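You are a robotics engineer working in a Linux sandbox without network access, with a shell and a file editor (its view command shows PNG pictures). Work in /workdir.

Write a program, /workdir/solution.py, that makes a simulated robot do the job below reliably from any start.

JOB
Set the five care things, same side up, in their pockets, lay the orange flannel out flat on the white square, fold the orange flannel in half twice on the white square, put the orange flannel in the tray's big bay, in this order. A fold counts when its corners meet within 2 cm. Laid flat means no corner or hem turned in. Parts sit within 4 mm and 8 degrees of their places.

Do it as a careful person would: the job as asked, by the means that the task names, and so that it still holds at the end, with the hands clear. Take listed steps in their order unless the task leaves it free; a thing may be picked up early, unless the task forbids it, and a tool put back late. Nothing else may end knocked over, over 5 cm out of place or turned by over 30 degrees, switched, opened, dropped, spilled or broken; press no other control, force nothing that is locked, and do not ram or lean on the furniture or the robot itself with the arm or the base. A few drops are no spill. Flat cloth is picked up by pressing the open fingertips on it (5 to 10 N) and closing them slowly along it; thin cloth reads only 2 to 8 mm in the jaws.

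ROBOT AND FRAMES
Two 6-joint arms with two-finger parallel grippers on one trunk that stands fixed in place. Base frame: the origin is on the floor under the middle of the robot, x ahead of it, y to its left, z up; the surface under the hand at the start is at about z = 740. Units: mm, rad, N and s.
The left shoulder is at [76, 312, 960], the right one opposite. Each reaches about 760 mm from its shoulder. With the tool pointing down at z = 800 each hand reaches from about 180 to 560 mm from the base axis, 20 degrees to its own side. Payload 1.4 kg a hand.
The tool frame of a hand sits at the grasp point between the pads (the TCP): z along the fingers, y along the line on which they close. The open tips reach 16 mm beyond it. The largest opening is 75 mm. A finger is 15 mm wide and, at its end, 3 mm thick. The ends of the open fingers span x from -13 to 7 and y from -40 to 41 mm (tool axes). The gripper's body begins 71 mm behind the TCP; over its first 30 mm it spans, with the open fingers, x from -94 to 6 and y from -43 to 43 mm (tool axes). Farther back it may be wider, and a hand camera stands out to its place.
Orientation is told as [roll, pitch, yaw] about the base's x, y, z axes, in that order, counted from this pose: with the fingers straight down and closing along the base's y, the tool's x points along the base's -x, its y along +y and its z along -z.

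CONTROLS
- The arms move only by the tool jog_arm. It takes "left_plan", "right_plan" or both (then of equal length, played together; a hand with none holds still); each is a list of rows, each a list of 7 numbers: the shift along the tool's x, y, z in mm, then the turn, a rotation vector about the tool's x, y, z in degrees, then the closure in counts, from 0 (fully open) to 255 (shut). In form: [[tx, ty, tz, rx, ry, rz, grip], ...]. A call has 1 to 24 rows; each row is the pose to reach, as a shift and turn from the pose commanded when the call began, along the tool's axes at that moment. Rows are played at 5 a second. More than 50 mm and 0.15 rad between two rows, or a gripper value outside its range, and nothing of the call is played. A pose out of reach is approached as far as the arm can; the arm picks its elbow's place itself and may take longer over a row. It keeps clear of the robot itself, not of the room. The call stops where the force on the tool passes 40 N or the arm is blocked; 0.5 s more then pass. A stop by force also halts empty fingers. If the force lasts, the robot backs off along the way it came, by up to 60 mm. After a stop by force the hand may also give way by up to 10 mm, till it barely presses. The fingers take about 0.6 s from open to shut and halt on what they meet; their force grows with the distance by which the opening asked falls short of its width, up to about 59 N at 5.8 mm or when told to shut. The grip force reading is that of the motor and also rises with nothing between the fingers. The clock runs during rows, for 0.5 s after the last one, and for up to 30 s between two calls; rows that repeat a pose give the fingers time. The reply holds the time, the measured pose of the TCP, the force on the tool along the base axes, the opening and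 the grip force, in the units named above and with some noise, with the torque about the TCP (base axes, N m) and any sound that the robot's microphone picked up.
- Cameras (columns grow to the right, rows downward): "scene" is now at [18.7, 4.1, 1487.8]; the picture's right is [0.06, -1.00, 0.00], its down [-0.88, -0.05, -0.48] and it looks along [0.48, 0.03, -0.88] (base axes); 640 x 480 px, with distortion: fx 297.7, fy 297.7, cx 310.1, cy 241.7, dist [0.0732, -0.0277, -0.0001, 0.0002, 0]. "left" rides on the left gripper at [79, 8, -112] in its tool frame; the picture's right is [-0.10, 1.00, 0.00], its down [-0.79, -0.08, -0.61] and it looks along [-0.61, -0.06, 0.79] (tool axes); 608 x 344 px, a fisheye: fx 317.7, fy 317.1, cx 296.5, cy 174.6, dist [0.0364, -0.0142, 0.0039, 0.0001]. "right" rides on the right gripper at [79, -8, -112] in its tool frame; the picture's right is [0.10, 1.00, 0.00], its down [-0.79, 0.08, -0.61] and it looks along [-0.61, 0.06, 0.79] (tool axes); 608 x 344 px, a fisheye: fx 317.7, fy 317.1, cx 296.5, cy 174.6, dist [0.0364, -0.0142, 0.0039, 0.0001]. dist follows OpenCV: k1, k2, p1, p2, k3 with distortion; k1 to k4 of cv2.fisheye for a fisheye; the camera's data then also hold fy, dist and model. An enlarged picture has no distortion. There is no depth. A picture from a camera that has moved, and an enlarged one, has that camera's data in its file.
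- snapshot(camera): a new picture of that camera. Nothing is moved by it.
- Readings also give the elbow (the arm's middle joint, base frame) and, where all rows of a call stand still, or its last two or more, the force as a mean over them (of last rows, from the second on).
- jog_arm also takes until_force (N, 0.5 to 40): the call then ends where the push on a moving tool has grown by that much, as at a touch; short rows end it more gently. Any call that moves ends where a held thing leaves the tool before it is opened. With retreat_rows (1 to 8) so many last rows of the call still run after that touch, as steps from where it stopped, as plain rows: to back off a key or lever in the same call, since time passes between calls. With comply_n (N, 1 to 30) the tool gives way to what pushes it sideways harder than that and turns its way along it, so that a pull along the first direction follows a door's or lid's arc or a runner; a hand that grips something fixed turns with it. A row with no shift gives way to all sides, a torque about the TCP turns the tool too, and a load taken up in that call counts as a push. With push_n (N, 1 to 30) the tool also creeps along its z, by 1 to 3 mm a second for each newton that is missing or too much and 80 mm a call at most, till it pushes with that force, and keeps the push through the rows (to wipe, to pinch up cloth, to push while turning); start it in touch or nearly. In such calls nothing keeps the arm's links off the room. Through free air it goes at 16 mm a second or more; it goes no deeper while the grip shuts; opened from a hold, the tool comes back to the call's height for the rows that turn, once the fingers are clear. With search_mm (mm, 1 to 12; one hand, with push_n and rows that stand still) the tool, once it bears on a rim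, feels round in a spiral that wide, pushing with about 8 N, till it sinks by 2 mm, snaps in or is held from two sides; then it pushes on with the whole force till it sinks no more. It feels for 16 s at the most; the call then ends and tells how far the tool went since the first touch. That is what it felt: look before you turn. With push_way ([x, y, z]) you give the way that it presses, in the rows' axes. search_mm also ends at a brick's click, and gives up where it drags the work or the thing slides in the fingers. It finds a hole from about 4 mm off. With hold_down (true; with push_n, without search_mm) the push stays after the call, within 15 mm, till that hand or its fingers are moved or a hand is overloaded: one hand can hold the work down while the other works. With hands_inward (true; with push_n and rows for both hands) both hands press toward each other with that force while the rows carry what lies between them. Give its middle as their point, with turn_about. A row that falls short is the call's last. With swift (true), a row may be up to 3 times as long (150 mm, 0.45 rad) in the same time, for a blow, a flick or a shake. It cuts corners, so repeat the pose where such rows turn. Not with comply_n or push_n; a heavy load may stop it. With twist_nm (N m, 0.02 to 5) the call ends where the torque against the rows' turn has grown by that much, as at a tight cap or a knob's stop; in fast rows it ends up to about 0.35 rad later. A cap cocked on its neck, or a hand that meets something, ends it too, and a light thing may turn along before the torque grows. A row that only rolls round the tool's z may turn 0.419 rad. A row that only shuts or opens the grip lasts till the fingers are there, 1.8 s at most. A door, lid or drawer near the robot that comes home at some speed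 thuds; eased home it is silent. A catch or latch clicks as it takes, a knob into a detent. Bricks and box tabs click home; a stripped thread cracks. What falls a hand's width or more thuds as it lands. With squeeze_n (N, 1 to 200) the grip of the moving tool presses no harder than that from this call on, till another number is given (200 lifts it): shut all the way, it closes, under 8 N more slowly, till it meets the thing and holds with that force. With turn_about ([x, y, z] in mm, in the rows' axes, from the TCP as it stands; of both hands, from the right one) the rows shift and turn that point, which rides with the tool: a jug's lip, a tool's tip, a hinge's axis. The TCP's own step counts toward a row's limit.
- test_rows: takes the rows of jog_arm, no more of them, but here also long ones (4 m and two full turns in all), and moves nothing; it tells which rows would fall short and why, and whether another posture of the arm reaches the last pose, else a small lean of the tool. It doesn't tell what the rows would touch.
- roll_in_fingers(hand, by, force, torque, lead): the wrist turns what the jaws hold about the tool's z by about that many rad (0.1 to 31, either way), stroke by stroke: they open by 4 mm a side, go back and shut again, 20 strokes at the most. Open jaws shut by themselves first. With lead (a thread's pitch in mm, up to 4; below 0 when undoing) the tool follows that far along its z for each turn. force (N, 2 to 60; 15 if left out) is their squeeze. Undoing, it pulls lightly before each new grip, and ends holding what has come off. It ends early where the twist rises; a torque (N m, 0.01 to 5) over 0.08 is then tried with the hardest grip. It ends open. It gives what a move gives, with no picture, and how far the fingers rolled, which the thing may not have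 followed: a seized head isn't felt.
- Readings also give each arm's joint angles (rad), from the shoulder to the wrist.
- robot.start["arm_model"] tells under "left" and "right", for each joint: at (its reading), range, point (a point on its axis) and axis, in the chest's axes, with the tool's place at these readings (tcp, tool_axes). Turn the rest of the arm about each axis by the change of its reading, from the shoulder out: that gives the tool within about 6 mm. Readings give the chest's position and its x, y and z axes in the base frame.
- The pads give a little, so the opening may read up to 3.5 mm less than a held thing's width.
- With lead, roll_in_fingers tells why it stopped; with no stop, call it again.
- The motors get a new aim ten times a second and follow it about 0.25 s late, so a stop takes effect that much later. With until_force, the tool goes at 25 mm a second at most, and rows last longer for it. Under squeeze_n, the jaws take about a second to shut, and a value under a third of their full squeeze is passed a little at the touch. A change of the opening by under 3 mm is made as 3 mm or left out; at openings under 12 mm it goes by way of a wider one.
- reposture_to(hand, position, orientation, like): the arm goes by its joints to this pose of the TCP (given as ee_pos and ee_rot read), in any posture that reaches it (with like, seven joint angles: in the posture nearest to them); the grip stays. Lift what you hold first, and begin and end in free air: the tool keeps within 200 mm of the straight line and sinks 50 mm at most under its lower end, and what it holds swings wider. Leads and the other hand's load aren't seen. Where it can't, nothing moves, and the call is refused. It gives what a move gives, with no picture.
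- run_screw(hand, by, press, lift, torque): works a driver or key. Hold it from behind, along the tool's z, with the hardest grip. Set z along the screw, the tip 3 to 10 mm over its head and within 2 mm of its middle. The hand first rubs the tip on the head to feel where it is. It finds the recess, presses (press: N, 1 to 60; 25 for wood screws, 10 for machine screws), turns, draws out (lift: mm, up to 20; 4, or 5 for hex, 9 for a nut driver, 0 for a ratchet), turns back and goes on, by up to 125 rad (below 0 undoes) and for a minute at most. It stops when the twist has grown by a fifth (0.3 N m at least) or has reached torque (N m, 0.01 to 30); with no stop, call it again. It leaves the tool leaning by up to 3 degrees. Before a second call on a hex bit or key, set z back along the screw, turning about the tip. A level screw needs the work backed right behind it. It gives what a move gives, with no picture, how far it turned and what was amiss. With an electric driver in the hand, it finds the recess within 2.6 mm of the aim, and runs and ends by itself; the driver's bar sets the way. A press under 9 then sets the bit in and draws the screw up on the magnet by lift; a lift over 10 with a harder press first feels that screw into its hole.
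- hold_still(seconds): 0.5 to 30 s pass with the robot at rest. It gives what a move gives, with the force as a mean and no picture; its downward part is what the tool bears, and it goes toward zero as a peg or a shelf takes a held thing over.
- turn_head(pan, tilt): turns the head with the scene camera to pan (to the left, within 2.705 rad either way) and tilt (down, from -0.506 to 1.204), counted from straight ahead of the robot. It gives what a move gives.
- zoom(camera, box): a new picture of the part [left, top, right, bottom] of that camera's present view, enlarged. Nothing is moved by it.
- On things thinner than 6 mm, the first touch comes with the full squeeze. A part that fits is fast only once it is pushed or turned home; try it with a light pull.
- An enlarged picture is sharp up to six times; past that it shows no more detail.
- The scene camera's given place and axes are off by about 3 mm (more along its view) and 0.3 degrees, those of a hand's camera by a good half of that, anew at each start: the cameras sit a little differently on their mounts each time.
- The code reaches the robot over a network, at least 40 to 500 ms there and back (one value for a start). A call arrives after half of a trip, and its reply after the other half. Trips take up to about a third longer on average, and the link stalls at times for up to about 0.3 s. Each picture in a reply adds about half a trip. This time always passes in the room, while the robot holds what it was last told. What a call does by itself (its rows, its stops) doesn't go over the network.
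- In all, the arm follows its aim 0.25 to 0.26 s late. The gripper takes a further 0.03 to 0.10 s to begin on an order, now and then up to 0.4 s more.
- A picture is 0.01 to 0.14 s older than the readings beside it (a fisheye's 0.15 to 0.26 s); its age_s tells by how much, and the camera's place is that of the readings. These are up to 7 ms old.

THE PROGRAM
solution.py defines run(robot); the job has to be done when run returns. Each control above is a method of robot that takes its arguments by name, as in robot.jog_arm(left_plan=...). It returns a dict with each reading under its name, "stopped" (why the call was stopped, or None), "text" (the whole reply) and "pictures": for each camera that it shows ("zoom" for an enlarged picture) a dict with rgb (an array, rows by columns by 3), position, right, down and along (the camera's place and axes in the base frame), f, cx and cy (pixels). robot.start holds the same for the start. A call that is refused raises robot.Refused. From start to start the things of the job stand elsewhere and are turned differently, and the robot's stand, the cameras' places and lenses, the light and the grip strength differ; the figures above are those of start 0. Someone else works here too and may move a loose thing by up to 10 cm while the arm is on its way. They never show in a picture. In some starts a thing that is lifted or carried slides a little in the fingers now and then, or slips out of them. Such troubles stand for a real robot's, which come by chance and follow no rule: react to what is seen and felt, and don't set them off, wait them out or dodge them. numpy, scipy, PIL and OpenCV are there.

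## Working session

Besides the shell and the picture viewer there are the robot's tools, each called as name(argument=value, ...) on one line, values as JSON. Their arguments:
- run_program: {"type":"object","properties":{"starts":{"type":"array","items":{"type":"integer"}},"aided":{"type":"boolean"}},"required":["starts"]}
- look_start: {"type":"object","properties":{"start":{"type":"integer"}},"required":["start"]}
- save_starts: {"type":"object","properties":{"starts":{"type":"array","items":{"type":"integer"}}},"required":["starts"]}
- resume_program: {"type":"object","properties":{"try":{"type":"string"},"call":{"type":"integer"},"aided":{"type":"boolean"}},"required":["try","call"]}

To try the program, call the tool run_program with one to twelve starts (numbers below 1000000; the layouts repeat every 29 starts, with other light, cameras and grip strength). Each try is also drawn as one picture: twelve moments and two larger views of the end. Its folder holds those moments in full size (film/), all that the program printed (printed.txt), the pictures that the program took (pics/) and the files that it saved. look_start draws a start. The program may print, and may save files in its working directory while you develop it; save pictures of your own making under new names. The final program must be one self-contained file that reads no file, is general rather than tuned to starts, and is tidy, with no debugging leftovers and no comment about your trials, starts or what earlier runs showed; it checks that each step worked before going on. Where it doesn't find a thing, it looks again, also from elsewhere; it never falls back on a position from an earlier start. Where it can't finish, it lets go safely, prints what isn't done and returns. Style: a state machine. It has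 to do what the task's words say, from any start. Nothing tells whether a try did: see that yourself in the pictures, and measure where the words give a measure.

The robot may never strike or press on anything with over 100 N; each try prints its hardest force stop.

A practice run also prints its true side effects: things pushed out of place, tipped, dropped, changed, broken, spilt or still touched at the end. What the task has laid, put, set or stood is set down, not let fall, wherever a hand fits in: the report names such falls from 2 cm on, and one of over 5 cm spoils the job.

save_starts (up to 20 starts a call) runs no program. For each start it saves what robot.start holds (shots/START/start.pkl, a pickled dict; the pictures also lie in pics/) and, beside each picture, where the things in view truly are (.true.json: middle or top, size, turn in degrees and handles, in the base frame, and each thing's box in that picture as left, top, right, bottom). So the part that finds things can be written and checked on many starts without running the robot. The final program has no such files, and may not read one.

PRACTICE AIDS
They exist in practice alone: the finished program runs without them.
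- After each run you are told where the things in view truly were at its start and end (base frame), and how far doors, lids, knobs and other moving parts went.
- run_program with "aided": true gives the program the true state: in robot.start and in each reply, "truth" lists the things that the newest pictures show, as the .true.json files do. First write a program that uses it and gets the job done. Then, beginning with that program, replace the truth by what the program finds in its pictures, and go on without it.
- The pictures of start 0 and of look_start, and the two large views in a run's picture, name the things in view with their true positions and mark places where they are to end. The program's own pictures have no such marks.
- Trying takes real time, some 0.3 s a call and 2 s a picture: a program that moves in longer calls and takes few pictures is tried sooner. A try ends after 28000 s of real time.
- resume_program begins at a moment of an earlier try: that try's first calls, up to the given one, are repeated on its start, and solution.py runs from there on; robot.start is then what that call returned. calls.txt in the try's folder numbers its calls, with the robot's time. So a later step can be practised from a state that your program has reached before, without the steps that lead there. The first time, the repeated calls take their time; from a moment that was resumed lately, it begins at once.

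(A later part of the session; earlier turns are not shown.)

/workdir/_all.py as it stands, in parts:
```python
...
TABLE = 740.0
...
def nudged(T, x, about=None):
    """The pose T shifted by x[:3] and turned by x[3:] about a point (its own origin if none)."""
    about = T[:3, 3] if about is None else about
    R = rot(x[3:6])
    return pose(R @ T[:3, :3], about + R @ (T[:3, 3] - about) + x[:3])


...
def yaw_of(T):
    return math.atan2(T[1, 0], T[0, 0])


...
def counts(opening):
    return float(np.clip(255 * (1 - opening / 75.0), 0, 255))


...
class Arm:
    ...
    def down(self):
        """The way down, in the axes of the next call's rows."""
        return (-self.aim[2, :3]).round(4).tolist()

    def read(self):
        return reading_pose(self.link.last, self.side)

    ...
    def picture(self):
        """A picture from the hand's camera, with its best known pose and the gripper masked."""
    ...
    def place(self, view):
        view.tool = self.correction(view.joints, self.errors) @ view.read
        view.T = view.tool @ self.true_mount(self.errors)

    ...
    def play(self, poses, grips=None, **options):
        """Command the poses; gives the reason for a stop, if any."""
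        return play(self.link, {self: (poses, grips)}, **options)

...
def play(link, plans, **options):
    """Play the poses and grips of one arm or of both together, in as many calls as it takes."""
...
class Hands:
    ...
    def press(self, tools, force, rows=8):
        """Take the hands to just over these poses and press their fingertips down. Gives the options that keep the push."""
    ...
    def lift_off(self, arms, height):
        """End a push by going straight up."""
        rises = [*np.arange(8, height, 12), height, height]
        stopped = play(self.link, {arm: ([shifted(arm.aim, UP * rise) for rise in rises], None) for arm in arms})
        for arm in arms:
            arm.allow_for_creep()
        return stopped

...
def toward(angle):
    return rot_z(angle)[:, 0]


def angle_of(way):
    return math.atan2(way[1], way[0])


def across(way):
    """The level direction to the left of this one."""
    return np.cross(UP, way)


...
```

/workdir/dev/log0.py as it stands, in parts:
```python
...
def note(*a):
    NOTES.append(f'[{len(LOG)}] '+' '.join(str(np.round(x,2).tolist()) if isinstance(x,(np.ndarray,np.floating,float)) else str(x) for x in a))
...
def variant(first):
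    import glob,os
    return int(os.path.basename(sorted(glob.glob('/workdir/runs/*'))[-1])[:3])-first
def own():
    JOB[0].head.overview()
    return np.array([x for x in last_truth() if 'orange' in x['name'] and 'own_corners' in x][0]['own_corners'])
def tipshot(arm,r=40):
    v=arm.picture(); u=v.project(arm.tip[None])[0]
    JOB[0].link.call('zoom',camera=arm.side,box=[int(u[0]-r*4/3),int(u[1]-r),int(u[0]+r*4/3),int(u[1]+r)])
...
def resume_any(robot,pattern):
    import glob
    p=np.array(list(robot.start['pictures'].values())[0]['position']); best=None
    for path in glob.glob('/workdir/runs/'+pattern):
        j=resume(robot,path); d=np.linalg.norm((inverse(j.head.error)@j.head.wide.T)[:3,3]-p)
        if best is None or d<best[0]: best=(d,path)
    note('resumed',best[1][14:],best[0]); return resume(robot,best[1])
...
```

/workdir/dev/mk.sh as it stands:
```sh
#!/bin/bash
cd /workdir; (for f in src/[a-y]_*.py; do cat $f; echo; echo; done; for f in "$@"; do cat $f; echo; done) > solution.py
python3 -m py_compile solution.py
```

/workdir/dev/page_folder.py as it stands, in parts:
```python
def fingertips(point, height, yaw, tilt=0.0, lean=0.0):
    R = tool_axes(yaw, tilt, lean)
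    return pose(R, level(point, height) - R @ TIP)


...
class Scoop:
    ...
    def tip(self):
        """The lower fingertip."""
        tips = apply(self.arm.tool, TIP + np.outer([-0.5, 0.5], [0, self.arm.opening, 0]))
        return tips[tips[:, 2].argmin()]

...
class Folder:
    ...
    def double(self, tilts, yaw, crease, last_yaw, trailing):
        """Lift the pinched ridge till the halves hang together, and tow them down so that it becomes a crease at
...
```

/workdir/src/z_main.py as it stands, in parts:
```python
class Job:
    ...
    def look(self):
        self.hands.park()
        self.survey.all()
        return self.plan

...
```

```bash
cd /workdir && cat dev/c2.py; grep -n "def fold_again" -A40 dev/pinch2_folder.py; cat dev/m.sh dev/show2.py; dev/m.sh '.' 115 116 | cut -c1-220 | tail -60
```

```text
def gather(self,arm,T,way,force,stop):
    H=self.hands
    H.press({arm:T},force,14); self.floor[arm]=arm.tip[2]-TABLE
    for _ in range(2):
        roll = np.clip(arm.torque @ way / 16, -0.04, 0.04)
        arm.play([nudged(arm.aim, [0, 0, 0, *(way * roll)], arm.tip)] * 3)
    b=own()
    for _ in range(4):
        n=1+int((arm.opening-stop)/3.8); g=[*np.linspace(counts(arm.opening),counts(stop),n+1)[1:],counts(stop),counts(stop)]
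        stopped=arm.play([arm.aim]*len(g),g,squeeze_n=200)
        if not stopped: break
        arm.play([arm.aim] * 4, [counts(arm.opening)] * 4, push_n=force, push_way=arm.down())
    return b
@guarded
def run(robot):
    j=resume_any(robot,'095_*/ck_f1.pkl'); f=j.folder; H=j.hands; arm=H.left
    fl=f.look(); c=fl.corners; yaw=angle_of(c[2:].sum(0)-c[:2].sum(0))-math.pi/2; way=toward(yaw)
    for gape,side in ((44,0),(44,6),(44,-6),(51,0),(51,6),(51,-6)):
        arm.grip=counts(gape); T=fingertips(fl.middle+across(way)*side+way*15,0,yaw)
        b=gather(f,arm,T,way,10,0)
        d=lambda:((own()-b)@across(way)*[1,1,-1,-1]).round()
        o=arm.opening; d1=d(); low=arm.tool
        H.lift_off([arm],30); note('g',gape,side,o,arm.opening,d1,d(),(b@across(way)-fl.middle@across(way)).round()); tipshot(arm,70)
        arm.move(shifted(low,UP*3),step=8,rest=1); arm.play([arm.aim]*5,push_n=8,push_way=arm.down()); arm.set_opening(gape+4,10,2); H.lift_off([arm],30)
188:    def fold_again(self, flannel, gape=70, off=-18, side=0):
189-        """Lift the doubled flannel by its middle and lay it down doubled again."""
190-        arm, corners = self.left, flannel.corners
191-        yaw = angle_of(corners[2:].sum(0) - corners[:2].sum(0)) - math.pi / 2
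192-        arm.grip = counts(gape)
193-        self.hands.travel({arm: fingertips(corners.mean(0), 110, yaw)}, 4)
194-        corners = self.strip_ends(Flannel(arm.picture(), 2.0), corners)
195-        yaw = angle_of(corners[2:].sum(0) - corners[:2].sum(0)) - math.pi / 2
196-        before = own()  #D
197-        self.pinch({arm: fingertips(corners.mean(0) + toward(yaw) * off + across(toward(yaw)) * side, 0, yaw)})
198-        note('gather', ((own() - before) @ across(toward(yaw)) * [1, 1, -1, -1]).round())  #D
199-        self.double({arm: (0.0, 0.0)}, yaw, self.crease - self.place[:3, 1] * 15, yaw_of(self.place) - math.pi / 2, self.place[:3, 0])
#!/bin/bash
# m.sh regex run...
re=$1; shift
for r in "$@"; do for d in /workdir/runs/$r*/; do echo "== $(basename $d)"; grep -v "^ " $d/notes.txt | grep -E "$re" | sed -E 's/flannel \[\[[^T]*\]\] \[[^T]*\] /fl /; s/array//g; s/([0-9]\.[0-9])[0-9]+/\1/g; s/\.0([^0-9])/\1/g; s/, +/,/g; s/ None//' | cut -c1-170; done; done
import sys,glob,cv2,numpy as np
# show2.py ncols width  run:pats:slice ...
n=int(sys.argv[1]); W=int(sys.argv[2]); fs=[]
for a in sys.argv[3:]:
    run,pat,sl=a.split('/')
    for d in sorted(glob.glob(f'/workdir/runs/{run}*/')):
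        fs+=sorted([f for p in pat.split(',') for f in glob.glob(d+f'pics/*{p}.png')],key=lambda f:int(f.split('/')[-1].split('_')[0]))[eval('np.s_['+sl+']')]
H=max(int(cv2.imread(f).shape[0]*W/cv2.imread(f).shape[1]) for f in fs); ims=[]
for f in fs:
    im=cv2.imread(f); k=min(W/im.shape[1],H/im.shape[0]); im=cv2.resize(im,None,fx=k,fy=k,interpolation=cv2.INTER_AREA)[:H,:W]
    im=np.clip(255*(im/255.)**0.8,0,255).astype(np.uint8)
    o=np.zeros((H,W,3),np.uint8); o[:im.shape[0],:im.shape[1]]=im
    cv2.putText(o,f.split('/')[-3].split('start')[1]+':'+f.split('/')[-1][:-4],(4,14),0,.45,(0,255,255),1); ims.append(o)
while len(ims)%n: ims.append(ims[0]*0)
cv2.imwrite('/workdir/v/o.png',np.vstack([np.hstack(ims[i:i+n]) for i in range(0,len(ims),n)]))
== 115_start4
[0] resumed 095_start4/ck_f1.pkl 0.0
[2] fl 176 TRUE1 gaps [-1,3] [-11,4] at [[441,7,741],[438,262,741]]
[4] pressed (([-0.6,-0.1,-1.5]),([-0,-0.4,9.4 ]))
[13] g 44 0 2 2 [6,24,25,5] [4,22,30,5] [-127,-124,132,128]
[21] pressed (([-1.2,0.3,-1.4]),([ 0.3,-0.4,9.1]))
[28] g 44 6 3.1 3.1 [28,27,17,16] [27,27,22,21] [-124,-118,115,133]
[36] pressed (([-1.2,1.3,-1.6]),([-0.2,1.2,8.8]))
[43] g 44 -6 4.1 3.7 [19,20,15,16] [21,23,21,21] [-111,-106,116,136]
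[51] pressed (([-0.6,0.4,-1.4]),([ 0.4,-0.7,9.1]))
[60] g 51 0 3.1 3.1 [17,18,18,10] [23,24,27,14] [-107,-105,113,133]
[68] pressed (([-1.8,0.2,-1.5]),([ 0,-0.2,9.3]))
[75] g 51 6 4.4 4.1 [19,20,35,16] [26,25,41,20] [-106,-102,110,140]
[83] pressed (([-2,1,-0.9]),([ 0,-0.4,9.3]))
[90] g 51 -6 3.1 3.1 [22,24,18,12] [29,31,21,16] [-102,-102,100,145]
== 116_start15
[0] resumed 095_start15/ck_f1.pkl 0.0
[2] fl 174 TRUE1 gaps [0,11] [-11,5] at [[441,-8,741],[430,254,741]]
[4] pressed (([-1.3,0.7,-4.4]),([ 0.5,-0.3,9.1]))
[11] g 44 0 2 2 [6,21,20,5] [4,20,25,5] [-140,-129,128,122]
[19] pressed (([-0.8,0.5,-4.2]),([0.2,0.2,8.5]))
[26] g 44 6 4.8 3.4 [17,13,17,20] [17,12,23,27] [-142,-114,107,118]
[34] pressed (([-1.7,1.6,-4.5]),([-0,0.6,8.7]))
[41] g 44 -6 3.7 2 [3,10,10,2] [-1,6,13,2] [-142,-119,106,113]
[49] pressed (([-1.5 ,1.3,-4.7]),([-0.1,0.2 ,8.5]))
[56] g 51 0 8.8 8.5 [19,12,16,20] [18,13,21,26] [-145,-112,100,115]
[64] pressed (([-0.9,1.1 ,-4.5 ]),([0,0.3 ,8.6]))
[73] g 51 6 2.4 2.4 [18,31,14,11] [14,29,18,11] [-146,-117,92,103]
[81] pressed (([-2.2,1.4 ,-4]),([0.7,0,8.7]))
[90] g 51 -6 2.4 2.4 [16,19,19,9] [10,21,18,8] [-137,-91,93,111]
```

```bash
cd /workdir && cat src/g_plan.py; ls runs | tail -30
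```

```text
PAD = np.array([1.5, 0.0, 9.0])
PLATFORM_EDGE, PLATFORM_TOP = 160.0, 895.0
HAND_BODY = np.array([[x, y, z] for x in (-94, -40, 13) for y in (-60, -30, 0, 30, 60) for z in (-68, -100)]
                     + [[x, y, z] for x in (60, 102) for y in (-28, 0, 28) for z in (-95, -135)]
                     + [[x, y, z] for x in (-85, -5) for y in (-40, 40) for z in (-130, -170)], float)
FINGER_SKIN = np.array([[x, y, z] for z, back, thick in ((16, -2, 3), (8, -8, 4), (0, -14, 5), (-12, -22, 9),
                                                        (-25, -31, 14), (-45, -46, 20))
                        for x in (6.5, (6.5 + back) / 2, back) for y in (0, thick)], float)


def hand_points(opening, half_width=60.0):
    finger = FINGER_SKIN + [0, opening / 2, 0]
    return np.vstack([finger, finger * [1, -1, 1], np.clip(HAND_BODY, [-200, -half_width, -200], [200, half_width, 0])])


class Thing:
    """One care thing: its kind, its pose, the pocket that it sits in, if any, and whether it was well seen."""

    def __init__(self, kind, T, pocket=None, sure=False):
        self.kind, self.T, self.pocket, self.sure = kind, T, pocket, sure

    def covers(self, point, margin=0.0):
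        return plan_distance(apply(inverse(self.T), point), self.kind.size, self.kind.corner) < margin


class Table:
    """What is known to lie on the table."""

    def __init__(self, tray, square):
        self.tray, self.square, self.things = tray, square, []
        self.cloth, self.bay_empty, self.mishaps = None, True, []

    def pocket_pose(self, pocket):
        return self.tray @ pose(np.eye(3), [*pocket, POCKET_FLOOR])

    def free_pockets(self, kind):
        return [p for p in kind.pockets if all(thing.pocket != p for thing in self.things)]

    def move_tray(self, tray):
        for thing in self.things:
            thing.T = tray @ inverse(self.tray) @ thing.T if thing.pocket else thing.T
        self.tray = tray

    def on_tray(self, point):
        return plan_distance(apply(inverse(self.tray), point), TRAY_SIZE, 8) < 0

    def solids(self, points, skip):
        """For each solid on the table but the skipped ones: how far the points are beside it, and its top."""
        blocks = [(thing.T, thing.kind.size, thing.kind.corner) for thing in self.things if thing not in skip]
        for T, size, corner in blocks + ([] if self.cloth is None or "cloth" in skip else [(*self.cloth, 0.0)]):
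            yield plan_distance((points - T[:3, 3]) @ rot_z(yaw_of(T)), size, corner), T[2, 3] + size[2]
        if "tray" not in skip:
            local = apply(inverse(self.tray), points)
            outside = plan_distance(local, TRAY_SIZE, 8)
            yield np.maximum(outside, -plan_distance(local - BAY_CENTRE, BAY_SIZE, 0)), TABLE + TRAY_TOP
            yield outside, TABLE + BAY_FLOOR
        yield points[..., 0] - PLATFORM_EDGE, PLATFORM_TOP

    def clearance(self, points, *skip):
        """How far the nearest of the points is from the table and all solids."""
        gaps = [np.maximum(beside, points[:, 2] - top).min() for beside, top in self.solids(points, skip)]
        return min(points[:, 2].min() - TABLE, *gaps)

    def room(self, points, *skip):
        """How far the nearest of the points is, sideways, from all solids."""
        return min(beside.min() for beside, _ in self.solids(points, skip))

    def lifts(self, points, margin, *skip):
        """By how much each set of points has to be raised to clear everything by the margin."""
        lifts = [np.where(beside < margin + 4, top - points[..., 2], -np.inf).max(-1)
                 for beside, top in self.solids(points, skip)]
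        return np.max(lifts + [TABLE - points[..., 2].min(-1)], 0) + margin


class Grasp:
    """A way to hold a thing: the jaws close across one of its two level axes and are tilted about it."""

    TILTS = (0.0, 0.12, -0.12, 0.24, -0.24, 0.36, -0.36, 0.46, 0.54, 0.62, 0.7, 0.77, 0.84)
    SPARE_TO_TAKE, SPARE_TO_LEAVE, BACK = 21.0, 9.0, 45.0

    def __init__(self, kind, across, tilt, height=None, turns=(0.0, math.pi)):
        self.kind, self.across, self.tilt, self.turns = kind, across, tilt, np.array(turns)
        self.width, self.height = kind.size[across], height or kind.grip
        self.key = (id(kind), across, tilt, self.height, turns)

    @classmethod
    def pairs(cls, kind, after):
        """The grasps to take a thing with, each with the same hold as it is when the thing is left.
        One that lies on its side is set upright by tilting the jaws through a right angle."""
        if after is not kind:
            return [(cls(kind, 0, sense * tilt, turns=(turn,)), cls(after, kind.across, sense * (tilt - math.pi / 2), after.height / 2))
                    for sense, turn in ((1, math.pi), (-1, 0.0)) for tilt in (0.72, 0.785, 0.85)]
        sides = (0, 1) if kind is ERASER else (0,)
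        return [(grasp, grasp) for grasp in (cls(kind, across, tilt) for tilt in cls.TILTS for across in sides)]

    def headings(self, arm, T):
        if self.kind.round:
            return arm.bearing(T[:3, 3]) + np.radians([0, 20, -20, 45, -45, 70, -70, 90, -90])
        return yaw_of(T) + (1 - self.across) * math.pi / 2 + self.turns

    def tool(self, T, heading, back=0.0, rise=0.0):
        R = tool_axes(heading, self.tilt)
        return pose(R, apply(T, [0, 0, self.height]) + UP * rise - R @ (PAD + [0, 0, back]))

    def cost(self, table, arm, thing, T, heading, leaving):
        """How awkward it is to take or leave the thing at the pose T; None if it can't be done."""
        tool, on_tray = self.tool(T, heading), table.on_tray(T[:3, 3])
        q = arm.easy_joints(tool, 0.75 if on_tray and leaving else 0.55)
        away = self.tool(T, heading, self.BACK, 10)
        if q is None or any(arm.easy_joints(goal, 0.5) is None for goal in (away, shifted(tool, UP * 45))):
            return None
        points = hand_points(self.width + (self.SPARE_TO_LEAVE if leaving else self.SPARE_TO_TAKE))
        gap = min(table.clearance(apply(goal, points), thing) for goal in (shifted(tool, UP * 9 * on_tray), away))
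        if gap < 3:
            return None
        roll = wrap(heading - arm.bearing(T[:3, 3]))
        mishaps = sum(1.5 if abs(wrap(heading - way)) < 0.2 else 0.7
                      for place, way in table.mishaps if way is not None and np.linalg.norm(place - T[:2, 3]) < 20)
        return mishaps + 0.15 * roll ** 2 + (8 if on_tray else 3) * max(0, 1.15 - q[2]) ** 2 + (max(0, 12 - gap) / 7) ** 2


class Leg:
    """One arm takes a thing and leaves it: in a pocket, or on the table for the next leg."""

    def __init__(self, cost, arm, thing, grasps, headings, goal, pocket):
        self.cost, self.arm, self.thing, self.grasps = cost, arm, thing, grasps
        self.headings, self.goal, self.pocket = headings, goal, pocket


class Drag:
    """Fingertips move a thing or the tray along the table: from behind it, or pressed on its top."""

    def __init__(self, arm, tool, shift, opening):
        self.arm, self.tool, self.shift, self.opening = arm, tool, shift, opening
        self.thing, self.outcome, self.on_top = None, None, False


def pushed(T, size, contact, shift):
    """The poses that a block goes through while a fingertip that sticks to a point of it makes the shift."""
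    poses, steps = [], math.ceil(np.linalg.norm(shift) / 15)
    for _ in range(steps):
        lever = np.cross(UP, T[:3, :3] @ contact) / math.sqrt(size[:2] @ size[:2] / 15)
        slide = np.linalg.solve(np.eye(3) + np.outer(lever, lever), shift / steps)
        T = nudged(T, [*slide, 0, 0, lever @ slide / math.sqrt(size[:2] @ size[:2] / 15)])
        poses.append(T)
    return poses


class Planner:
    """Finds the easiest ways to get things into their pockets."""

    RELAY_COST, AWKWARD, HARD_TO_TAKE = 1.0, 2.2, 4.2

    def __init__(self, table, arms):
        self.table, self.arms, self.known = table, arms, {}

    def berth(self, arm, thing, grasp, T, leaving):
        """The cost and the hand's heading of the best way to take or leave a thing at the pose, or None."""
        key = (arm.side, id(thing), grasp.key, T.tobytes(), leaving)
            near = np.linalg.norm(T[:2, 3] - arm.kin.foot) < 545 + 230 * abs(grasp.tilt)
            options = [(grasp.cost(self.table, arm, thing, T, heading, leaving), heading)
                       for heading in (grasp.headings(arm, T) if near else [])]
            self.known[key] = min((option for option in options if option[0] is not None), default=None)

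    def ease(self, thing, T, leaving):
        """The least cost of taking or leaving a thing at a pose."""
        options = [(self.berth(arm, thing, grasp, T, leaving), grasp)
                   for arm in self.arms for grasp, _ in Grasp.pairs(thing.kind, thing.kind)]
        return min((berth[0] + 4 * grasp.tilt ** 2 for berth, grasp in options if berth), default=math.inf)

    def leg(self, thing, start, goal, after, pocket=None):
        best = None
        for arm in self.arms:
            for grasps in Grasp.pairs(thing.kind, after):
                cost = 0.2 * grasps[0].across + grasps[0].tilt ** 2 * (4 if pocket else 1.5)
                take = (best is None or cost < best.cost) and self.berth(arm, thing, grasps[0], start, False)
                leave = take and self.berth(arm, thing, grasps[1], goal, True)
                if leave and (best is None or cost + take[0] + leave[0] < best.cost):
                    best = Leg(cost + take[0] + leave[0], arm, thing, grasps, (take[1], leave[1]), goal, pocket)
        return best

    def nearest_arm(self, T):
        return min(self.arms, key=lambda arm: np.linalg.norm(T[:2, 3] - arm.kin.foot))

    def free_poses(self, thing, kind, arms, turns):
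        """Free places on the table that suit the arms, the handiest first."""
        places = []
        for x, y, z in ground_grid((250, -480), (620, 481), TABLE, 30.0).reshape(-1, 3):
            strain = sum((max(0, abs(np.linalg.norm([x, y] - arm.kin.foot) - 390) - 60) / 100) ** 2 for arm in arms)
            bearing = np.mean([arm.bearing((x, y)) for arm in arms])
            for rank, turn in enumerate(turns if strain < 6 else ()):
                T = flat_pose(x, y, bearing + math.pi / 2 + turn)
                room = self.table.room(apply(T, kind.hull), thing)
                if room > 18:
                    detour = np.linalg.norm(T[:2, 3] - thing.T[:2, 3]) / 2000
                    places.append((strain + (max(0, 55 - room) / 30) ** 2 + 0.05 * rank + detour, len(places), T))
        places = [T for _, _, T in sorted(places)]
        return places[:4] + places[4:60:5] + places[60:300:21]

    def two_legs(self, thing, places, after, goal, goal_kind, pocket):
        firsts = []
        for T in places:
            first = self.leg(thing, thing.T, T, after)
            second = first and self.leg(thing, T, T if goal is None else goal, goal_kind, pocket)
            if second:
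                first.cost += second.cost + self.RELAY_COST
                firsts.append(first)
                if len(firsts) == 3:
                    break
        return firsts

    def to_pocket(self, thing):
        """The first leg of the easiest way into a free pocket, with the cost of the whole way; or None."""
        legs, kind = [], thing.kind
        for pocket in self.table.free_pockets(kind):
            goal = self.table.pocket_pose(pocket)
            direct = self.leg(thing, thing.T, goal, kind, pocket)
            legs += [direct] if direct else []
            least = self.ease(thing, goal, True) + self.RELAY_COST
            if least < min((leg.cost for leg in legs), default=math.inf):
                arms = [self.nearest_arm(thing.T), self.nearest_arm(goal)]
                places = self.free_poses(thing, kind, arms, (0.0,) if kind.round else (0.0, 0.5, -0.5))
                legs += self.two_legs(thing, places, kind, goal, kind, pocket)
        return min(legs, key=lambda leg: leg.cost, default=None)

    def set_upright(self, thing):
        """The leg that rights a thing that lies on its side, or that turns it so that it can be righted."""
        kind, arms = thing.kind, [self.nearest_arm(thing.T)]
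        quarter = math.pi / 2
        for T in self.free_poses(thing, kind.upright, arms, (0.0,) if kind.upright.round else (0.0, quarter)):
            leg = self.leg(thing, thing.T, T, kind.upright)
            if leg:
                return leg
        places = self.free_poses(thing, kind, arms, (0.0, quarter, -quarter))
        return min(self.two_legs(thing, places, kind, None, kind.upright, None), key=lambda leg: leg.cost, default=None)

    def sweeps(self, arm, tool, shift, opening, *skip):
        """Whether the arm can take its fingertips along the shift without the hand meeting anything else."""
        if any(arm.easy_joints(shifted(tool, move), 0.42) is None for move in (0, UP * 30, shift, shift + UP * 30)):
            return False
        points = apply(tool, hand_points(opening))
        return self.table.clearance(np.vstack([points + shift * s for s in np.linspace(0, 1, 6)]), *skip) > 2

    def drag_thing(self, thing, contact, shift):
        """The plainest way to move a thing by the contact point: from behind, or pressing on its top or far edge."""
        postures = [(0.0, tilt, 0.0) for tilt in np.arange(0, 0.85, 0.12)]
        postures += [(side * math.pi / 2, 0.0, -side * lean) for side in (1, -1) for lean in np.arange(0, 1.15, 0.14)]
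        arm, on_top = self.nearest_arm(thing.T), contact[2] > thing.kind.height - 5
        for roll, tilt, lean in sorted(postures, key=lambda p: abs(p[0]) / 2 + p[1] + abs(p[2])):
            R, opening = tool_axes(arm.bearing(thing.T[:3, 3]) + roll, tilt, lean), 4.0 if roll or on_top else 18.0
            for gap in (0,) if on_top else (12, 20, 28, 36):
                tool, way = pose(R, apply(thing.T, contact) - unit(shift) * gap - R @ TIP), shift + unit(shift) * gap
                if on_top or self.table.clearance(apply(tool, hand_points(opening))) > 7:
                    if self.sweeps(arm, tool, way, opening, thing):
                        drag = Drag(arm, tool, way, opening)
                        drag.thing, drag.on_top = thing, on_top
                        return drag
                    break
        return None

    def draw_nearer(self, thing):
        """A drag that brings a thing to where it is easier to take, or turns it so; or None."""
        kind, arm, options = thing.kind, self.nearest_arm(thing.T), []
        for turn in np.radians([0, 25, -25, 50, -50, 75, -75]):
            way = -rot_z(arm.bearing(thing.T[:3, 3]) + turn)[:, 0]
            contacts, back = [(np.array([0, 0, kind.height]), 4.0)] * (kind is TIN), -way @ thing.T[:3, :3]
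            for along in (0, 40, -40) if kind is BRUSH else (0,):
                line = [0, along, 10] + np.arange(70.0)[:, None] * back
                side = line[(plan_distance(line, kind.size, kind.corner) > 0).argmax()]
                contacts += [(side, 0.2 + 0.3 * abs(turn)), (side + back * 12 + UP * (kind.height - 14), 2 + abs(turn))]
            for contact, cost in contacts:
                for i, T in enumerate(pushed(thing.T, kind.size, contact, way * (45 if kind is BRUSH else 135))):
                    if self.table.room(apply(T, kind.hull), thing) < min(12, 4 * i + 3):
                        break
                    if i % 3 == 2:
                        ease = min(self.ease(thing, T, False), 9) + np.linalg.norm(T[:2, 3] - arm.kin.foot) / 500
                        options.append((cost + ease + i / 8, len(options), contact, way * 15 * (i + 1), T))
        drags = ((self.drag_thing(thing, contact, shift), outcome) for _, _, contact, shift, outcome in sorted(options))
        failed = sum(np.linalg.norm(place - thing.T[:2, 3]) < 20 for place, way in self.table.mishaps if way is None)
        drags = list(itertools.islice((pair for pair in drags if pair[0]), 3 * failed + 1))
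        if not drags or failed > 3:
            return None
        drag, drag.outcome = drags[-1]
        return drag

    def tray_can_go(self, shift):
        outline = apply(self.table.tray, box_edges(0, 0, 0, *TRAY_SIZE, 0, step=12).points)
        seated = [thing for thing in self.table.things if self.table.on_tray(thing.T[:3, 3])]
        at_first = self.table.room(outline, "tray", *seated)
        sweep = np.vstack([outline + shift * s for s in np.linspace(0.2, 1, 9)])
        return self.table.room(sweep, "tray", *seated) > min(10, at_first - 1)

    def tray_drag(self, push):
        """A drag that pushes the tray by one of its walls with the fingers spread; push: along one of its axes."""
        tray, way = self.table.tray, unit(push)
        if not self.tray_can_go(tray[:3, :3] @ push):
            return None
        outside = TRAY_BALANCE * abs(way[1]) - way * [*TRAY_SIZE, 0] / 2
        inside = BAY_CENTRE + [50 * abs(way[1]), 0, 0] + way * [*BAY_SIZE, 0] / 2
        seated = [thing for thing in self.table.things if thing.pocket]
        for tilt in (0, 0.12, -0.12, 0.24, -0.24, 0.36, -0.36, 0.48, 0.6, 0.72):
            for arm, wall, gap in itertools.product(self.arms, [outside] + [inside] * self.table.bay_empty, (14, 22, 30)):
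                point = apply(tray, wall - way * gap + UP * 13)
                bearing = arm.bearing(point)
                tool = tips_at(point, bearing + wrap(yaw_of(tray) + math.pi / 2 * abs(way[1]) - bearing, math.pi), tilt)
                points = apply(inverse(tray) @ tool, hand_points(70.0))
                spare = ((wall - points[points[:, 2] < TRAY_TOP + 2]) @ way).min()
                shift = tray[:3, :3] @ (push + way * spare)
                if self.table.clearance(apply(tray, points)) > 6 and self.sweeps(arm, tool, shift, 70.0, "tray", *seated):
                    drag = Drag(arm, tool, shift, 70.0)
                    drag.outcome = tray @ pose(np.eye(3), push)
                    return drag
        return None

    def with_tray_moved(self, shift):
        table = copy.copy(self.table)
        table.things = [copy.copy(thing) if thing.pocket else thing for thing in table.things]
        table.move_tray(shifted(table.tray, shift))
        return Planner(table, self.arms)

    def draw_tray(self, thing):
        """The shortest drag of the tray that makes one of the thing's pockets easy to reach, or None."""
        for length, way in itertools.product(range(35, 211, 35), ([-1, 0, 0], [1, 0, 0], [0, -1, 0], [0, 1, 0])):
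            shift = self.table.tray[:3, :3] @ way * length
            for pocket in self.table.free_pockets(thing.kind) if shift[0] < 0 and self.tray_can_go(shift) else ():
                ease = self.with_tray_moved(shift).ease(thing, shifted(self.table.pocket_pose(pocket), shift), True)
                drag = ease < self.AWKWARD - 0.7 and self.tray_drag(np.array(way) * length)
                if drag:
                    return drag
        return None

    def tray_back(self, shift):
        """A short drag that takes the tray on along the larger part of the shift, or along the other; or None."""
        parts = sorted(np.diag(shift @ self.table.tray[:3, :3]), key=np.linalg.norm, reverse=True)
        drags = (self.tray_drag(part * min(1, 85 / np.linalg.norm(part))) for part in parts if np.linalg.norm(part) > 14)
        return next((drag for drag in drags if drag), None)

    def next_step(self, things):
        """A leg or a drag that brings one of the things on, the earlier ones first; or None."""
        awkward = []
        for thing in things:
            pockets = map(self.table.pocket_pose, self.table.free_pockets(thing.kind))
            if self.ease(thing, thing.T, False) > self.HARD_TO_TAKE:
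                step = self.draw_nearer(thing)
            elif thing.kind.upright is not thing.kind:
                step = self.set_upright(thing)
            elif min(self.ease(thing, pocket, True) for pocket in pockets) > self.AWKWARD:
                step = self.draw_tray(thing)
            else:
                step = self.to_pocket(thing)
            if step:
                return step
            awkward.append(thing)
        steps = (self.set_upright(thing) if thing.kind.upright is not thing.kind
                 else self.to_pocket(thing) or self.out_of_the_way(thing) for thing in awkward)
        return next((step for step in steps if step), None)

    def out_of_the_way(self, thing):
        """A leg that clears the table between the tray and the robot of a thing whose pocket is out of reach."""
        def in_the_way(T):
            return abs(T[1, 3] - self.table.tray[1, 3]) < 270
        if in_the_way(thing.T):
            for T in self.free_poses(thing, thing.kind, self.arms, (0.0,)):
                leg = not in_the_way(T) and self.leg(thing, thing.T, T, thing.kind)
                if leg:
                    return leg
        return None
092_start4
093_start13
094_start15
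095_start13
095_start15
095_start4
096_start15
097_start15
098_start4
099_start15
100_start15
101_start15
102_start4
103_start13
104_start15
105_start15
106_start15
107_start15
108_start13
108_start15
108_start4
108_start6
109_start4
110_start6
111_start4
112_start6
113_start4
114_start15
115_start4
116_start15
```

```bash
cd /workdir && dev/m.sh '^\[[0-9]+\] (g|gather|pinched|step|fl|hang|take)' 109 110 111 112 113 114 | cut -c1-200; grep -n '"""' dev/zip_folder.py | tail -12;  grep -n '"""' dev/tent_folder.py | tail -10
```

```text
== 109_start4
[2] fl 176 TRUE1 gaps [-3,4] [-13,3] at [[442,4,741],[439,260,741]]
[10] g 44.2 [6,7,7,8] -0 11.2
[12] g 28.6 [13,15,16,16] -0 12.1
[16] g 19 [17,19,19,19] -0 12.6 stopped in row 5 (left hand): the held thing left the tool; the commanded pose is now the measured one
[18] g 13.3 [17,22,20,19] -0 3.5
[22] g 3.1 [16,26,22,20] -0 3.6
== 110_start6
[2] fl 174 TRUE1 gaps [7,2] [1,3] at [[424,25,741],[438,283,741]]
[10] g 43.2 [7,7,10,10] -0 12.6
[12] g 30.6 [15,15,18,17] 0 14.2
[16] g 18.4 [19,20,22,20] -0 13.9 stopped in row 5 (left hand): the held thing left the tool; the commanded pose is now the measured one
[18] g 12.2 [20,23,22,20] 0 3.7
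[22] g 4.1 [21,31,26,21] 0 6.1
== 111_start4
[2] fl 176 TRUE1 gaps [-3,4] [-13,3] at [[442,4,741],[439,260,741]]
[10] g 51.7 [3,5,2,3] 0 23.9 stopped in row 2 (left hand): the held thing left the tool; the commanded pose is now the measured one
[12] g 29.2 [15,17,13,14] 0 7
[16] g 18.4 [19,22,17,16] -0 6.4
[18] g 13.3 [19,25,18,16] -0 6.3
[22] g 6.8 [19,28,19,17] -0 5.9
== 112_start6
[2] fl 174 TRUE1 gaps [7,2] [1,3] at [[424,25,741],[438,283,741]]
[10] g 43.2 [7,8,9,9] 0 25.2 stopped in row 5 (left hand): the held thing left the tool; the commanded pose is now the measured one
[12] g 28.2 [16,17,18,18] -0 8.9
[16] g 18 [19,22,23,21] 0 6.6
[18] g 12.9 [20,24,24,22] -0 5.7
[22] g 4.1 [22,30,26,23] 0 8
== 113_start4
[2] fl 176 TRUE1 gaps [-1,3] [-11,4] at [[441,7,741],[438,262,741]]
[9] g 21.1 [19,24,27,19] -0.3 13
[24] hang [-118,-95,-94,-113] 3.4
[34] fl 132 TRUE2 max 29 rel [-27,-10] [-20,9] [-4,6] at [446,60,741]
== 114_start15
[2] fl 174 TRUE1 gaps [0,11] [-11,5] at [[441,-8,741],[430,254,741]]
[11] g 21.1 [20,26,26,21] 0.8 15.1 stopped in row 3 (left hand): the held thing left the tool; the commanded pose is now the measured one
[26] hang [-117,-85,-86,-110] 2.7
[36] fl 132 TRUE2 max 38 rel [-36,-12] [-31,-7] [-7,-4] at [451,59,741]
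50:        hand's stroke; None if there is none."""
62:        """Strokes of the right and the left hand, to be made together; None if they can't be."""
71:        """Draw a corner at either side toward its place on the square: those that have to lead."""
84:        """Draw apart the two corners between which there is most slack."""
97:        """Where the hand's camera sees the two corners at its side of the flannel."""
106:        """Pinch the flannel up at both ends of its middle line, and check that its halves are even."""
135:        """A hand's pose at its end of the ridge, leaning outward as far as its reach demands."""
147:        """Lift the flannel by both ends of its middle line and lay it down doubled, the crease toward the robot.
148:        The left hand keeps its hold, with one finger under the crease."""
169:        """Open or shut the jaws, going from one dip to another, while the lower fingertip stays where it is."""
175:        """The right and the left corner of the doubled flannel's hems."""
184:        """Slide the left hand's lower finger along under the strip's end, clamp it there and turn it over like a page."""
158:        """Draw apart the two corners between which there is most slack."""
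176:        """Press the open fingertips on the flannel at these poses, close them together and lift a little."""
193:        """A hand's pose on the ridge. It leans as told, or by more if its reach demands that."""
205:        """Lift the pinched ridge till the halves hang together, and tow them down so that it becomes a crease at
206:        the given place. tilts: each hand's at the first and at the last; the hands head along the ridge."""
225:        """Where the hand's camera sees the two corners at its side of the flannel."""
234:        """Lift the flannel by both ends of its middle line and lay it down doubled, the crease toward the robot."""
259:        """Turn the folded flannel under the open fingertips and draw its middle to the place."""
270:        """Lay the doubled flannel lengthwise, with its hems toward the right hand."""
276:        """Clamp the doubled flannel at both ends of its middle line, lift it and lay it down doubled again."""
```

```bash
cd /workdir && for d in runs/0[6-9]* runs/10*; do if grep -q uneven $d/notes.txt 2>/dev/null; then echo "$(basename $d) $(grep -E 'uneven' $d/notes.txt | sed -E 's/^\[[0-9]+\] //' | tr '\n' ' ') $(grep -m1 -E '\] hang' $d/notes.txt | sed -E 's/^\[[0-9]+\] //; s/\.0//g') $(grep -m1 -o -E 'TRUE1 gaps \[[^a]*' $d/notes.txt)"; fi; done
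```

```text
062_start13 uneven -4.4 2.5 uneven -3.79 2.3  hang [-118, -110, -114, -112] 2.5 2.3 TRUE1 gaps [-3, -6] [2, -4] 
062_start14 uneven -2.53 2.4 uneven -8.8 2.4  hang [-114, -109, -111, -114] 2.4 2.4 TRUE1 gaps [0, -5] [-3, -4] 
062_start15 uneven -0.68 2.0 uneven -3.77 2.4  hang [-120, -114, -119, -118] 2 2.4 TRUE1 gaps [-2, -4] [3, -4] 
062_start16 uneven 25.65 2.2 uneven -3.61 2.2  hang [-97, -106, -124, -123] 2.2 2.2 TRUE1 gaps [12, 5] [-1, 3] 
062_start4 uneven 2.42 2.4 uneven -19.05 2.4  hang [-117, -115, -98, -109] 2.4 2.4 TRUE1 gaps [-1, 3] [-12, 4] 
074_start13 uneven 1.93 2.5 uneven -3.64 2.7  hang [-119, -113, -117, -118] 2.5 2.7 TRUE1 gaps [-4, -2] [1, -3] 
074_start14 uneven 0.01 2.0 uneven -19.91 2.4  hang [-116, -114, -99, -110] 2 2.4 TRUE1 gaps [0, 3] [-11, 2] 
074_start15 uneven -1.89 2.0 uneven 2.61 2.4  hang [-119, -112, -118, -116] 2 2.4 TRUE1 gaps [3, 0] [8, -2] 
074_start16 uneven 23.21 2.5 uneven -4.65 2.3  hang [-91, -109, -120, -120] 2.5 2.3 TRUE1 gaps [16, 5] [0, 2] 
074_start4 uneven 1.34 2.0 uneven -8.47 2.0  hang [-115, -110, -112, -114] 2 2 TRUE1 gaps [-3, -4] [-1, -4] 
074_start6 uneven 2.64 2.0 uneven -3.82 2.0  hang [-115, -114, -109, -112] 2 2 TRUE1 gaps [-1, -6] [-1, -5] 
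095_start13 uneven 21.46 2.3 uneven -3.56 2.3  hang [-101, -108, -118, -120] 2.3 2.3 TRUE1 gaps [10, 7] [-1, 6] 
095_start15 uneven 0.51 2.0 uneven -7.97 2.4  hang [-121, -119, -106, -119] 2 2.4 TRUE1 gaps [0, 11] [-11, 5] 
095_start4 uneven 3.04 2.4 uneven -17.89 2.4  hang [-116, -115, -98, -107] 2.4 2.4 TRUE1 gaps [-1, 3] [-11, 4] 
108_start13 uneven -14.96 2.3  hang [-95, -116, -98, -121] 2.3 2.3 TRUE1 gaps [20, 23] [-20, 18] 
108_start15 uneven -1.02 2.0 uneven 11.24 2.4  hang [-117, -115, -109, -90] 2 2.4 TRUE1 gaps [0, -9] [18, -7] 
108_start4 uneven 0.51 2.0 uneven -14.86 2.4  hang [-119, -116, -99, -117] 2 2.4 TRUE1 gaps [-3, 4] [-13, 3] 
108_start6 uneven -3.14 2.0  hang [-101, -113, -112, -115] 2.4 2 TRUE1 gaps [7, 2] [1, 3] 
```

```bash
cd /workdir && cat > dev/c2.py <<'EOF'
def gather(self,arm,T,way,force):
    H=self.hands
    H.press({arm:T},force,14); self.floor[arm]=arm.tip[2]-TABLE
    for _ in range(2):
        roll = np.clip(arm.torque @ way / 16, -0.04, 0.04)
        arm.play([nudged(arm.aim, [0, 0, 0, *(way * roll)], arm.tip)] * 3)
    b=own()
    for _ in range(4):
        n=1+int(arm.opening/3.8); g=[*np.linspace(counts(arm.opening),255,n+1)[1:],255,255]
        stopped=arm.play([arm.aim]*len(g),g,squeeze_n=200)
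        note('pinched',arm.opening,stopped and stopped[:50])
        if not stopped: break
        arm.play([arm.aim] * 4, [counts(arm.opening)] * 4, push_n=force, push_way=arm.down())
    return b
@guarded
def run(robot):
    j=resume_any(robot,'062_*/ck_f1.pkl'); f=j.folder; H=j.hands; arm=H.left
    gape=[50,50,50,56,56,56][variant(117)]
    fl=f.look(); c=fl.corners; yaw=angle_of(c[2:].sum(0)-c[:2].sum(0))-math.pi/2; way=toward(yaw)
    arm.grip=counts(gape); T=fingertips(fl.middle+way*10,0,yaw)
    b=gather(f,arm,T,way,12)
    d=lambda:((own()-b)@across(way)*[1,1,-1,-1]).round()
    o=arm.opening; d1=d(); note('at',((b-arm.tip)@across(way)).round(),((b-arm.tip)@way).round()); arm.picture()
    H.lift_off([arm],25); note('g',gape,o,arm.opening,d1,d()); tipshot(arm,70)
    f.double({arm: (0.0, 0.0)}, yaw, f.crease - f.place[:3, 1] * 15, yaw_of(f.place) - math.pi / 2, f.place[:3, 0]); f.look()
EOF
dev/mk.sh dev/log0.py src/z_main.py dev/c2.py; ls runs/062_start13
```

```text
calls.txt
ck_f1.pkl
ck_flat.pkl
film
film.png
log.pkl
notes.txt
pics
printed.txt
solution.py
```

resume_program(try="062_start13", call=78, aided=true)

```text
start 13: the program ran to its end; ended at 229 s after 26 calls; force stops 0; side effects: none; picture: runs/117_start13/film.png
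truly, at the start (base frame, mm): wooden care tray middle [493.0, -165.0, 751.0], turned -156.0 degrees; small wax tin middle [672.0, 387.0, 753.0], turned 102.0 degrees; crepe eraser middle [744.0, -374.0, 754.0], turned 64.0 degrees; small wax tin middle [438.0, -421.0, 753.0], turned -173.0 degrees; cream jar middle [372.0, 411.0, 764.0], turned 15.0 degrees; welt brush middle [428.0, 522.0, 758.0], turned -73.0 degrees; orange flannel middle [541.0, 185.0, 749.0], its own corners [[448.0, 99.0, 741.0], [583.0, 30.0, 743.0], [638.0, 272.0, 741.0], [496.0, 336.0, 741.0]], 57% lying open; white square top [397.0, 180.0, 740.0], turned -90.0 degrees; tray's big bay top [554.0, -138.0, 745.0], turned -156.0 degrees
truly, at the end (base frame, mm): wooden care tray middle [493.0, -165.0, 751.0], turned -156.0 degrees; small wax tin middle [672.0, 387.0, 753.0], turned 102.0 degrees; crepe eraser middle [744.0, -374.0, 754.0], turned 64.0 degrees; small wax tin middle [438.0, -421.0, 753.0], turned -173.0 degrees; cream jar middle [372.0, 411.0, 764.0], turned 15.0 degrees; welt brush middle [428.0, 522.0, 758.0], turned -73.0 degrees; orange flannel middle [382.0, 163.0, 746.0], its own corners [[449.0, 105.0, 743.0], [448.0, 106.0, 741.0], [443.0, 110.0, 744.0], [450.0, 121.0, 744.0]], 28% lying open; white square top [397.0, 180.0, 740.0], turned -90.0 degrees; tray's big bay top [554.0, -138.0, 745.0], turned -156.0 degrees
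```

```bash
cd /workdir && dev/m.sh '.' 117
```

```text
== 117_start13
[0] resumed 062_start13/ck_f1.pkl 0.0
[2] fl 175 TRUE1 gaps [-3,-6] [2,-4] at [[442,35,741],[438,291,741]]
[4] pressed (([-1.8,-0.1,-0.4]),([ 0.2,-0.4,11.3]))
[8] pinched 6.3
[9] at [-127,-133,125,129] [54,51,52,50]
[12] g 50 6.3 2.7 [9,14,14,7] [36,37,22,11]
[16] hang [-119,-118,-108,-120] 2.7
[26] fl 123 TRUE2 max 16 rel [-1,1] [-6,5] [1,16] at [449,105,743]
```

```bash
cd /workdir && ls runs/117_start13/pics | grep png | tail -12; python3 dev/show2.py 3 420 117_start13/left,zoom/-4:
```

```text
101_zoom.png
102_scene.png
103_zoom.png
109_scene.png
111_scene.png
112_left.png
114_scene.png
115_left.png
116_zoom.png
118_scene.png
129_scene.png
130_zoom.png
```

View /workdir/v/o.png

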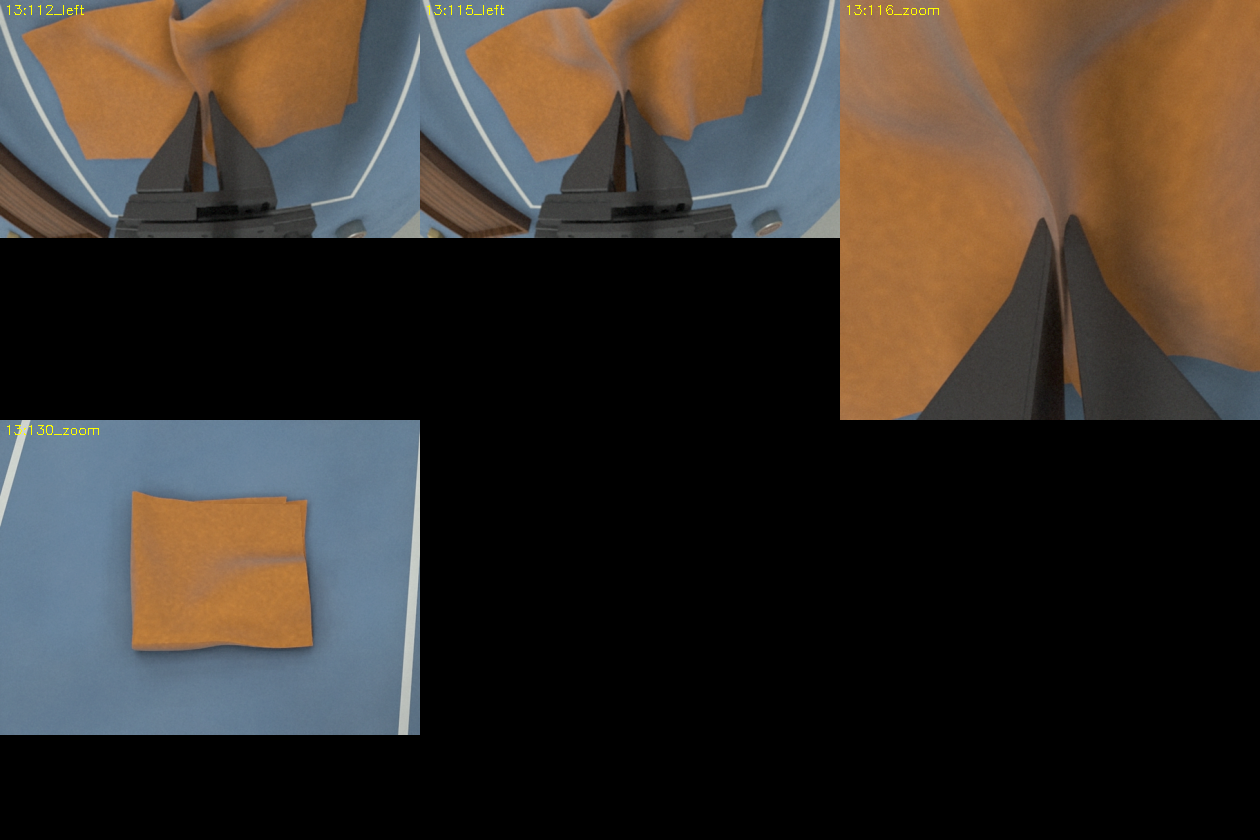

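```bash
cd /workdir && python3 - <<'EOF'
s=open('dev/c2.py').read()
s=s.replace("gape=[50,50,50,56,56,56][variant(117)]","gape,off=[(56,10),(50,26),(56,26),(52,0),(50,10),(56,10),(52,26)][variant(118)]")
s=s.replace("fl.middle+way*10","fl.middle+way*off").replace("note('g',gape,","note('g',gape,off,").replace("; tipshot(arm,70)","")
open('dev/c2.py','w').write(s)
EOF
dev/mk.sh dev/log0.py src/z_main.py dev/c2.py
```

```text
(no output)
```

resume_program(try="062_start13", call=78, aided=true)

```text
start 13: the program ran to its end; ended at 223 s after 24 calls; force stops 0; side effects: none; picture: runs/118_start13/film.png
truly, at the start (base frame, mm): wooden care tray middle [493.0, -165.0, 751.0], turned -156.0 degrees; small wax tin middle [672.0, 387.0, 753.0], turned 102.0 degrees; crepe eraser middle [744.0, -374.0, 754.0], turned 64.0 degrees; small wax tin middle [438.0, -421.0, 753.0], turned -173.0 degrees; cream jar middle [372.0, 411.0, 764.0], turned 15.0 degrees; welt brush middle [428.0, 522.0, 758.0], turned -73.0 degrees; orange flannel middle [541.0, 185.0, 749.0], its own corners [[448.0, 99.0, 741.0], [583.0, 30.0, 743.0], [638.0, 272.0, 741.0], [496.0, 336.0, 741.0]], 57% lying open; white square top [397.0, 180.0, 740.0], turned -90.0 degrees; tray's big bay top [554.0, -138.0, 745.0], turned -156.0 degrees
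truly, at the end (base frame, mm): wooden care tray middle [493.0, -165.0, 751.0], turned -156.0 degrees; small wax tin middle [672.0, 387.0, 753.0], turned 102.0 degrees; crepe eraser middle [744.0, -374.0, 754.0], turned 64.0 degrees; small wax tin middle [438.0, -421.0, 753.0], turned -173.0 degrees; cream jar middle [372.0, 411.0, 764.0], turned 15.0 degrees; welt brush middle [428.0, 522.0, 758.0], turned -73.0 degrees; orange flannel middle [382.0, 135.0, 746.0], its own corners [[422.0, 55.0, 741.0], [382.0, 120.0, 741.0], [397.0, 53.0, 741.0], [426.0, 65.0, 742.0]], 29% lying open; white square top [397.0, 180.0, 740.0], turned -90.0 degrees; tray's big bay top [554.0, -138.0, 745.0], turned -156.0 degrees
```

resume_program(try="062_start13", call=78, aided=true)

```text
start 13: the program ran to its end; ended at 223 s after 24 calls; force stops 0; side effects: none; picture: runs/119_start13/film.png
truly, at the start (base frame, mm): wooden care tray middle [493.0, -165.0, 751.0], turned -156.0 degrees; small wax tin middle [672.0, 387.0, 753.0], turned 102.0 degrees; crepe eraser middle [744.0, -374.0, 754.0], turned 64.0 degrees; small wax tin middle [438.0, -421.0, 753.0], turned -173.0 degrees; cream jar middle [372.0, 411.0, 764.0], turned 15.0 degrees; welt brush middle [428.0, 522.0, 758.0], turned -73.0 degrees; orange flannel middle [541.0, 185.0, 749.0], its own corners [[448.0, 99.0, 741.0], [583.0, 30.0, 743.0], [638.0, 272.0, 741.0], [496.0, 336.0, 741.0]], 57% lying open; white square top [397.0, 180.0, 740.0], turned -90.0 degrees; tray's big bay top [554.0, -138.0, 745.0], turned -156.0 degrees
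truly, at the end (base frame, mm): wooden care tray middle [493.0, -165.0, 751.0], turned -156.0 degrees; small wax tin middle [672.0, 387.0, 753.0], turned 102.0 degrees; crepe eraser middle [744.0, -374.0, 754.0], turned 64.0 degrees; small wax tin middle [438.0, -421.0, 753.0], turned -173.0 degrees; cream jar middle [372.0, 411.0, 764.0], turned 15.0 degrees; welt brush middle [428.0, 522.0, 758.0], turned -73.0 degrees; orange flannel middle [388.0, 160.0, 754.0], its own corners [[438.0, 51.0, 742.0], [435.0, 99.0, 743.0], [433.0, 101.0, 745.0], [374.0, 265.0, 741.0]], 30% lying open; white square top [397.0, 180.0, 740.0], turned -90.0 degrees; tray's big bay top [554.0, -138.0, 745.0], turned -156.0 degrees
```

resume_program(try="062_start13", call=78, aided=true)

```text
start 13: the program ran to its end; ended at 228 s after 24 calls; force stops 0; side effects: none; picture: runs/120_start13/film.png
truly, at the start (base frame, mm): wooden care tray middle [493.0, -165.0, 751.0], turned -156.0 degrees; small wax tin middle [672.0, 387.0, 753.0], turned 102.0 degrees; crepe eraser middle [744.0, -374.0, 754.0], turned 64.0 degrees; small wax tin middle [438.0, -421.0, 753.0], turned -173.0 degrees; cream jar middle [372.0, 411.0, 764.0], turned 15.0 degrees; welt brush middle [428.0, 522.0, 758.0], turned -73.0 degrees; orange flannel middle [541.0, 185.0, 749.0], its own corners [[448.0, 99.0, 741.0], [583.0, 30.0, 743.0], [638.0, 272.0, 741.0], [496.0, 336.0, 741.0]], 57% lying open; white square top [397.0, 180.0, 740.0], turned -90.0 degrees; tray's big bay top [554.0, -138.0, 745.0], turned -156.0 degrees
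truly, at the end (base frame, mm): wooden care tray middle [493.0, -165.0, 751.0], turned -156.0 degrees; small wax tin middle [672.0, 387.0, 753.0], turned 102.0 degrees; crepe eraser middle [744.0, -374.0, 754.0], turned 64.0 degrees; small wax tin middle [438.0, -421.0, 753.0], turned -173.0 degrees; cream jar middle [372.0, 411.0, 764.0], turned 15.0 degrees; welt brush middle [428.0, 522.0, 758.0], turned -73.0 degrees; orange flannel middle [380.0, 159.0, 745.0], its own corners [[436.0, 90.0, 741.0], [429.0, 90.0, 741.0], [410.0, 80.0, 741.0], [434.0, 98.0, 744.0]], 29% lying open; white square top [397.0, 180.0, 740.0], turned -90.0 degrees; tray's big bay top [554.0, -138.0, 745.0], turned -156.0 degrees
```

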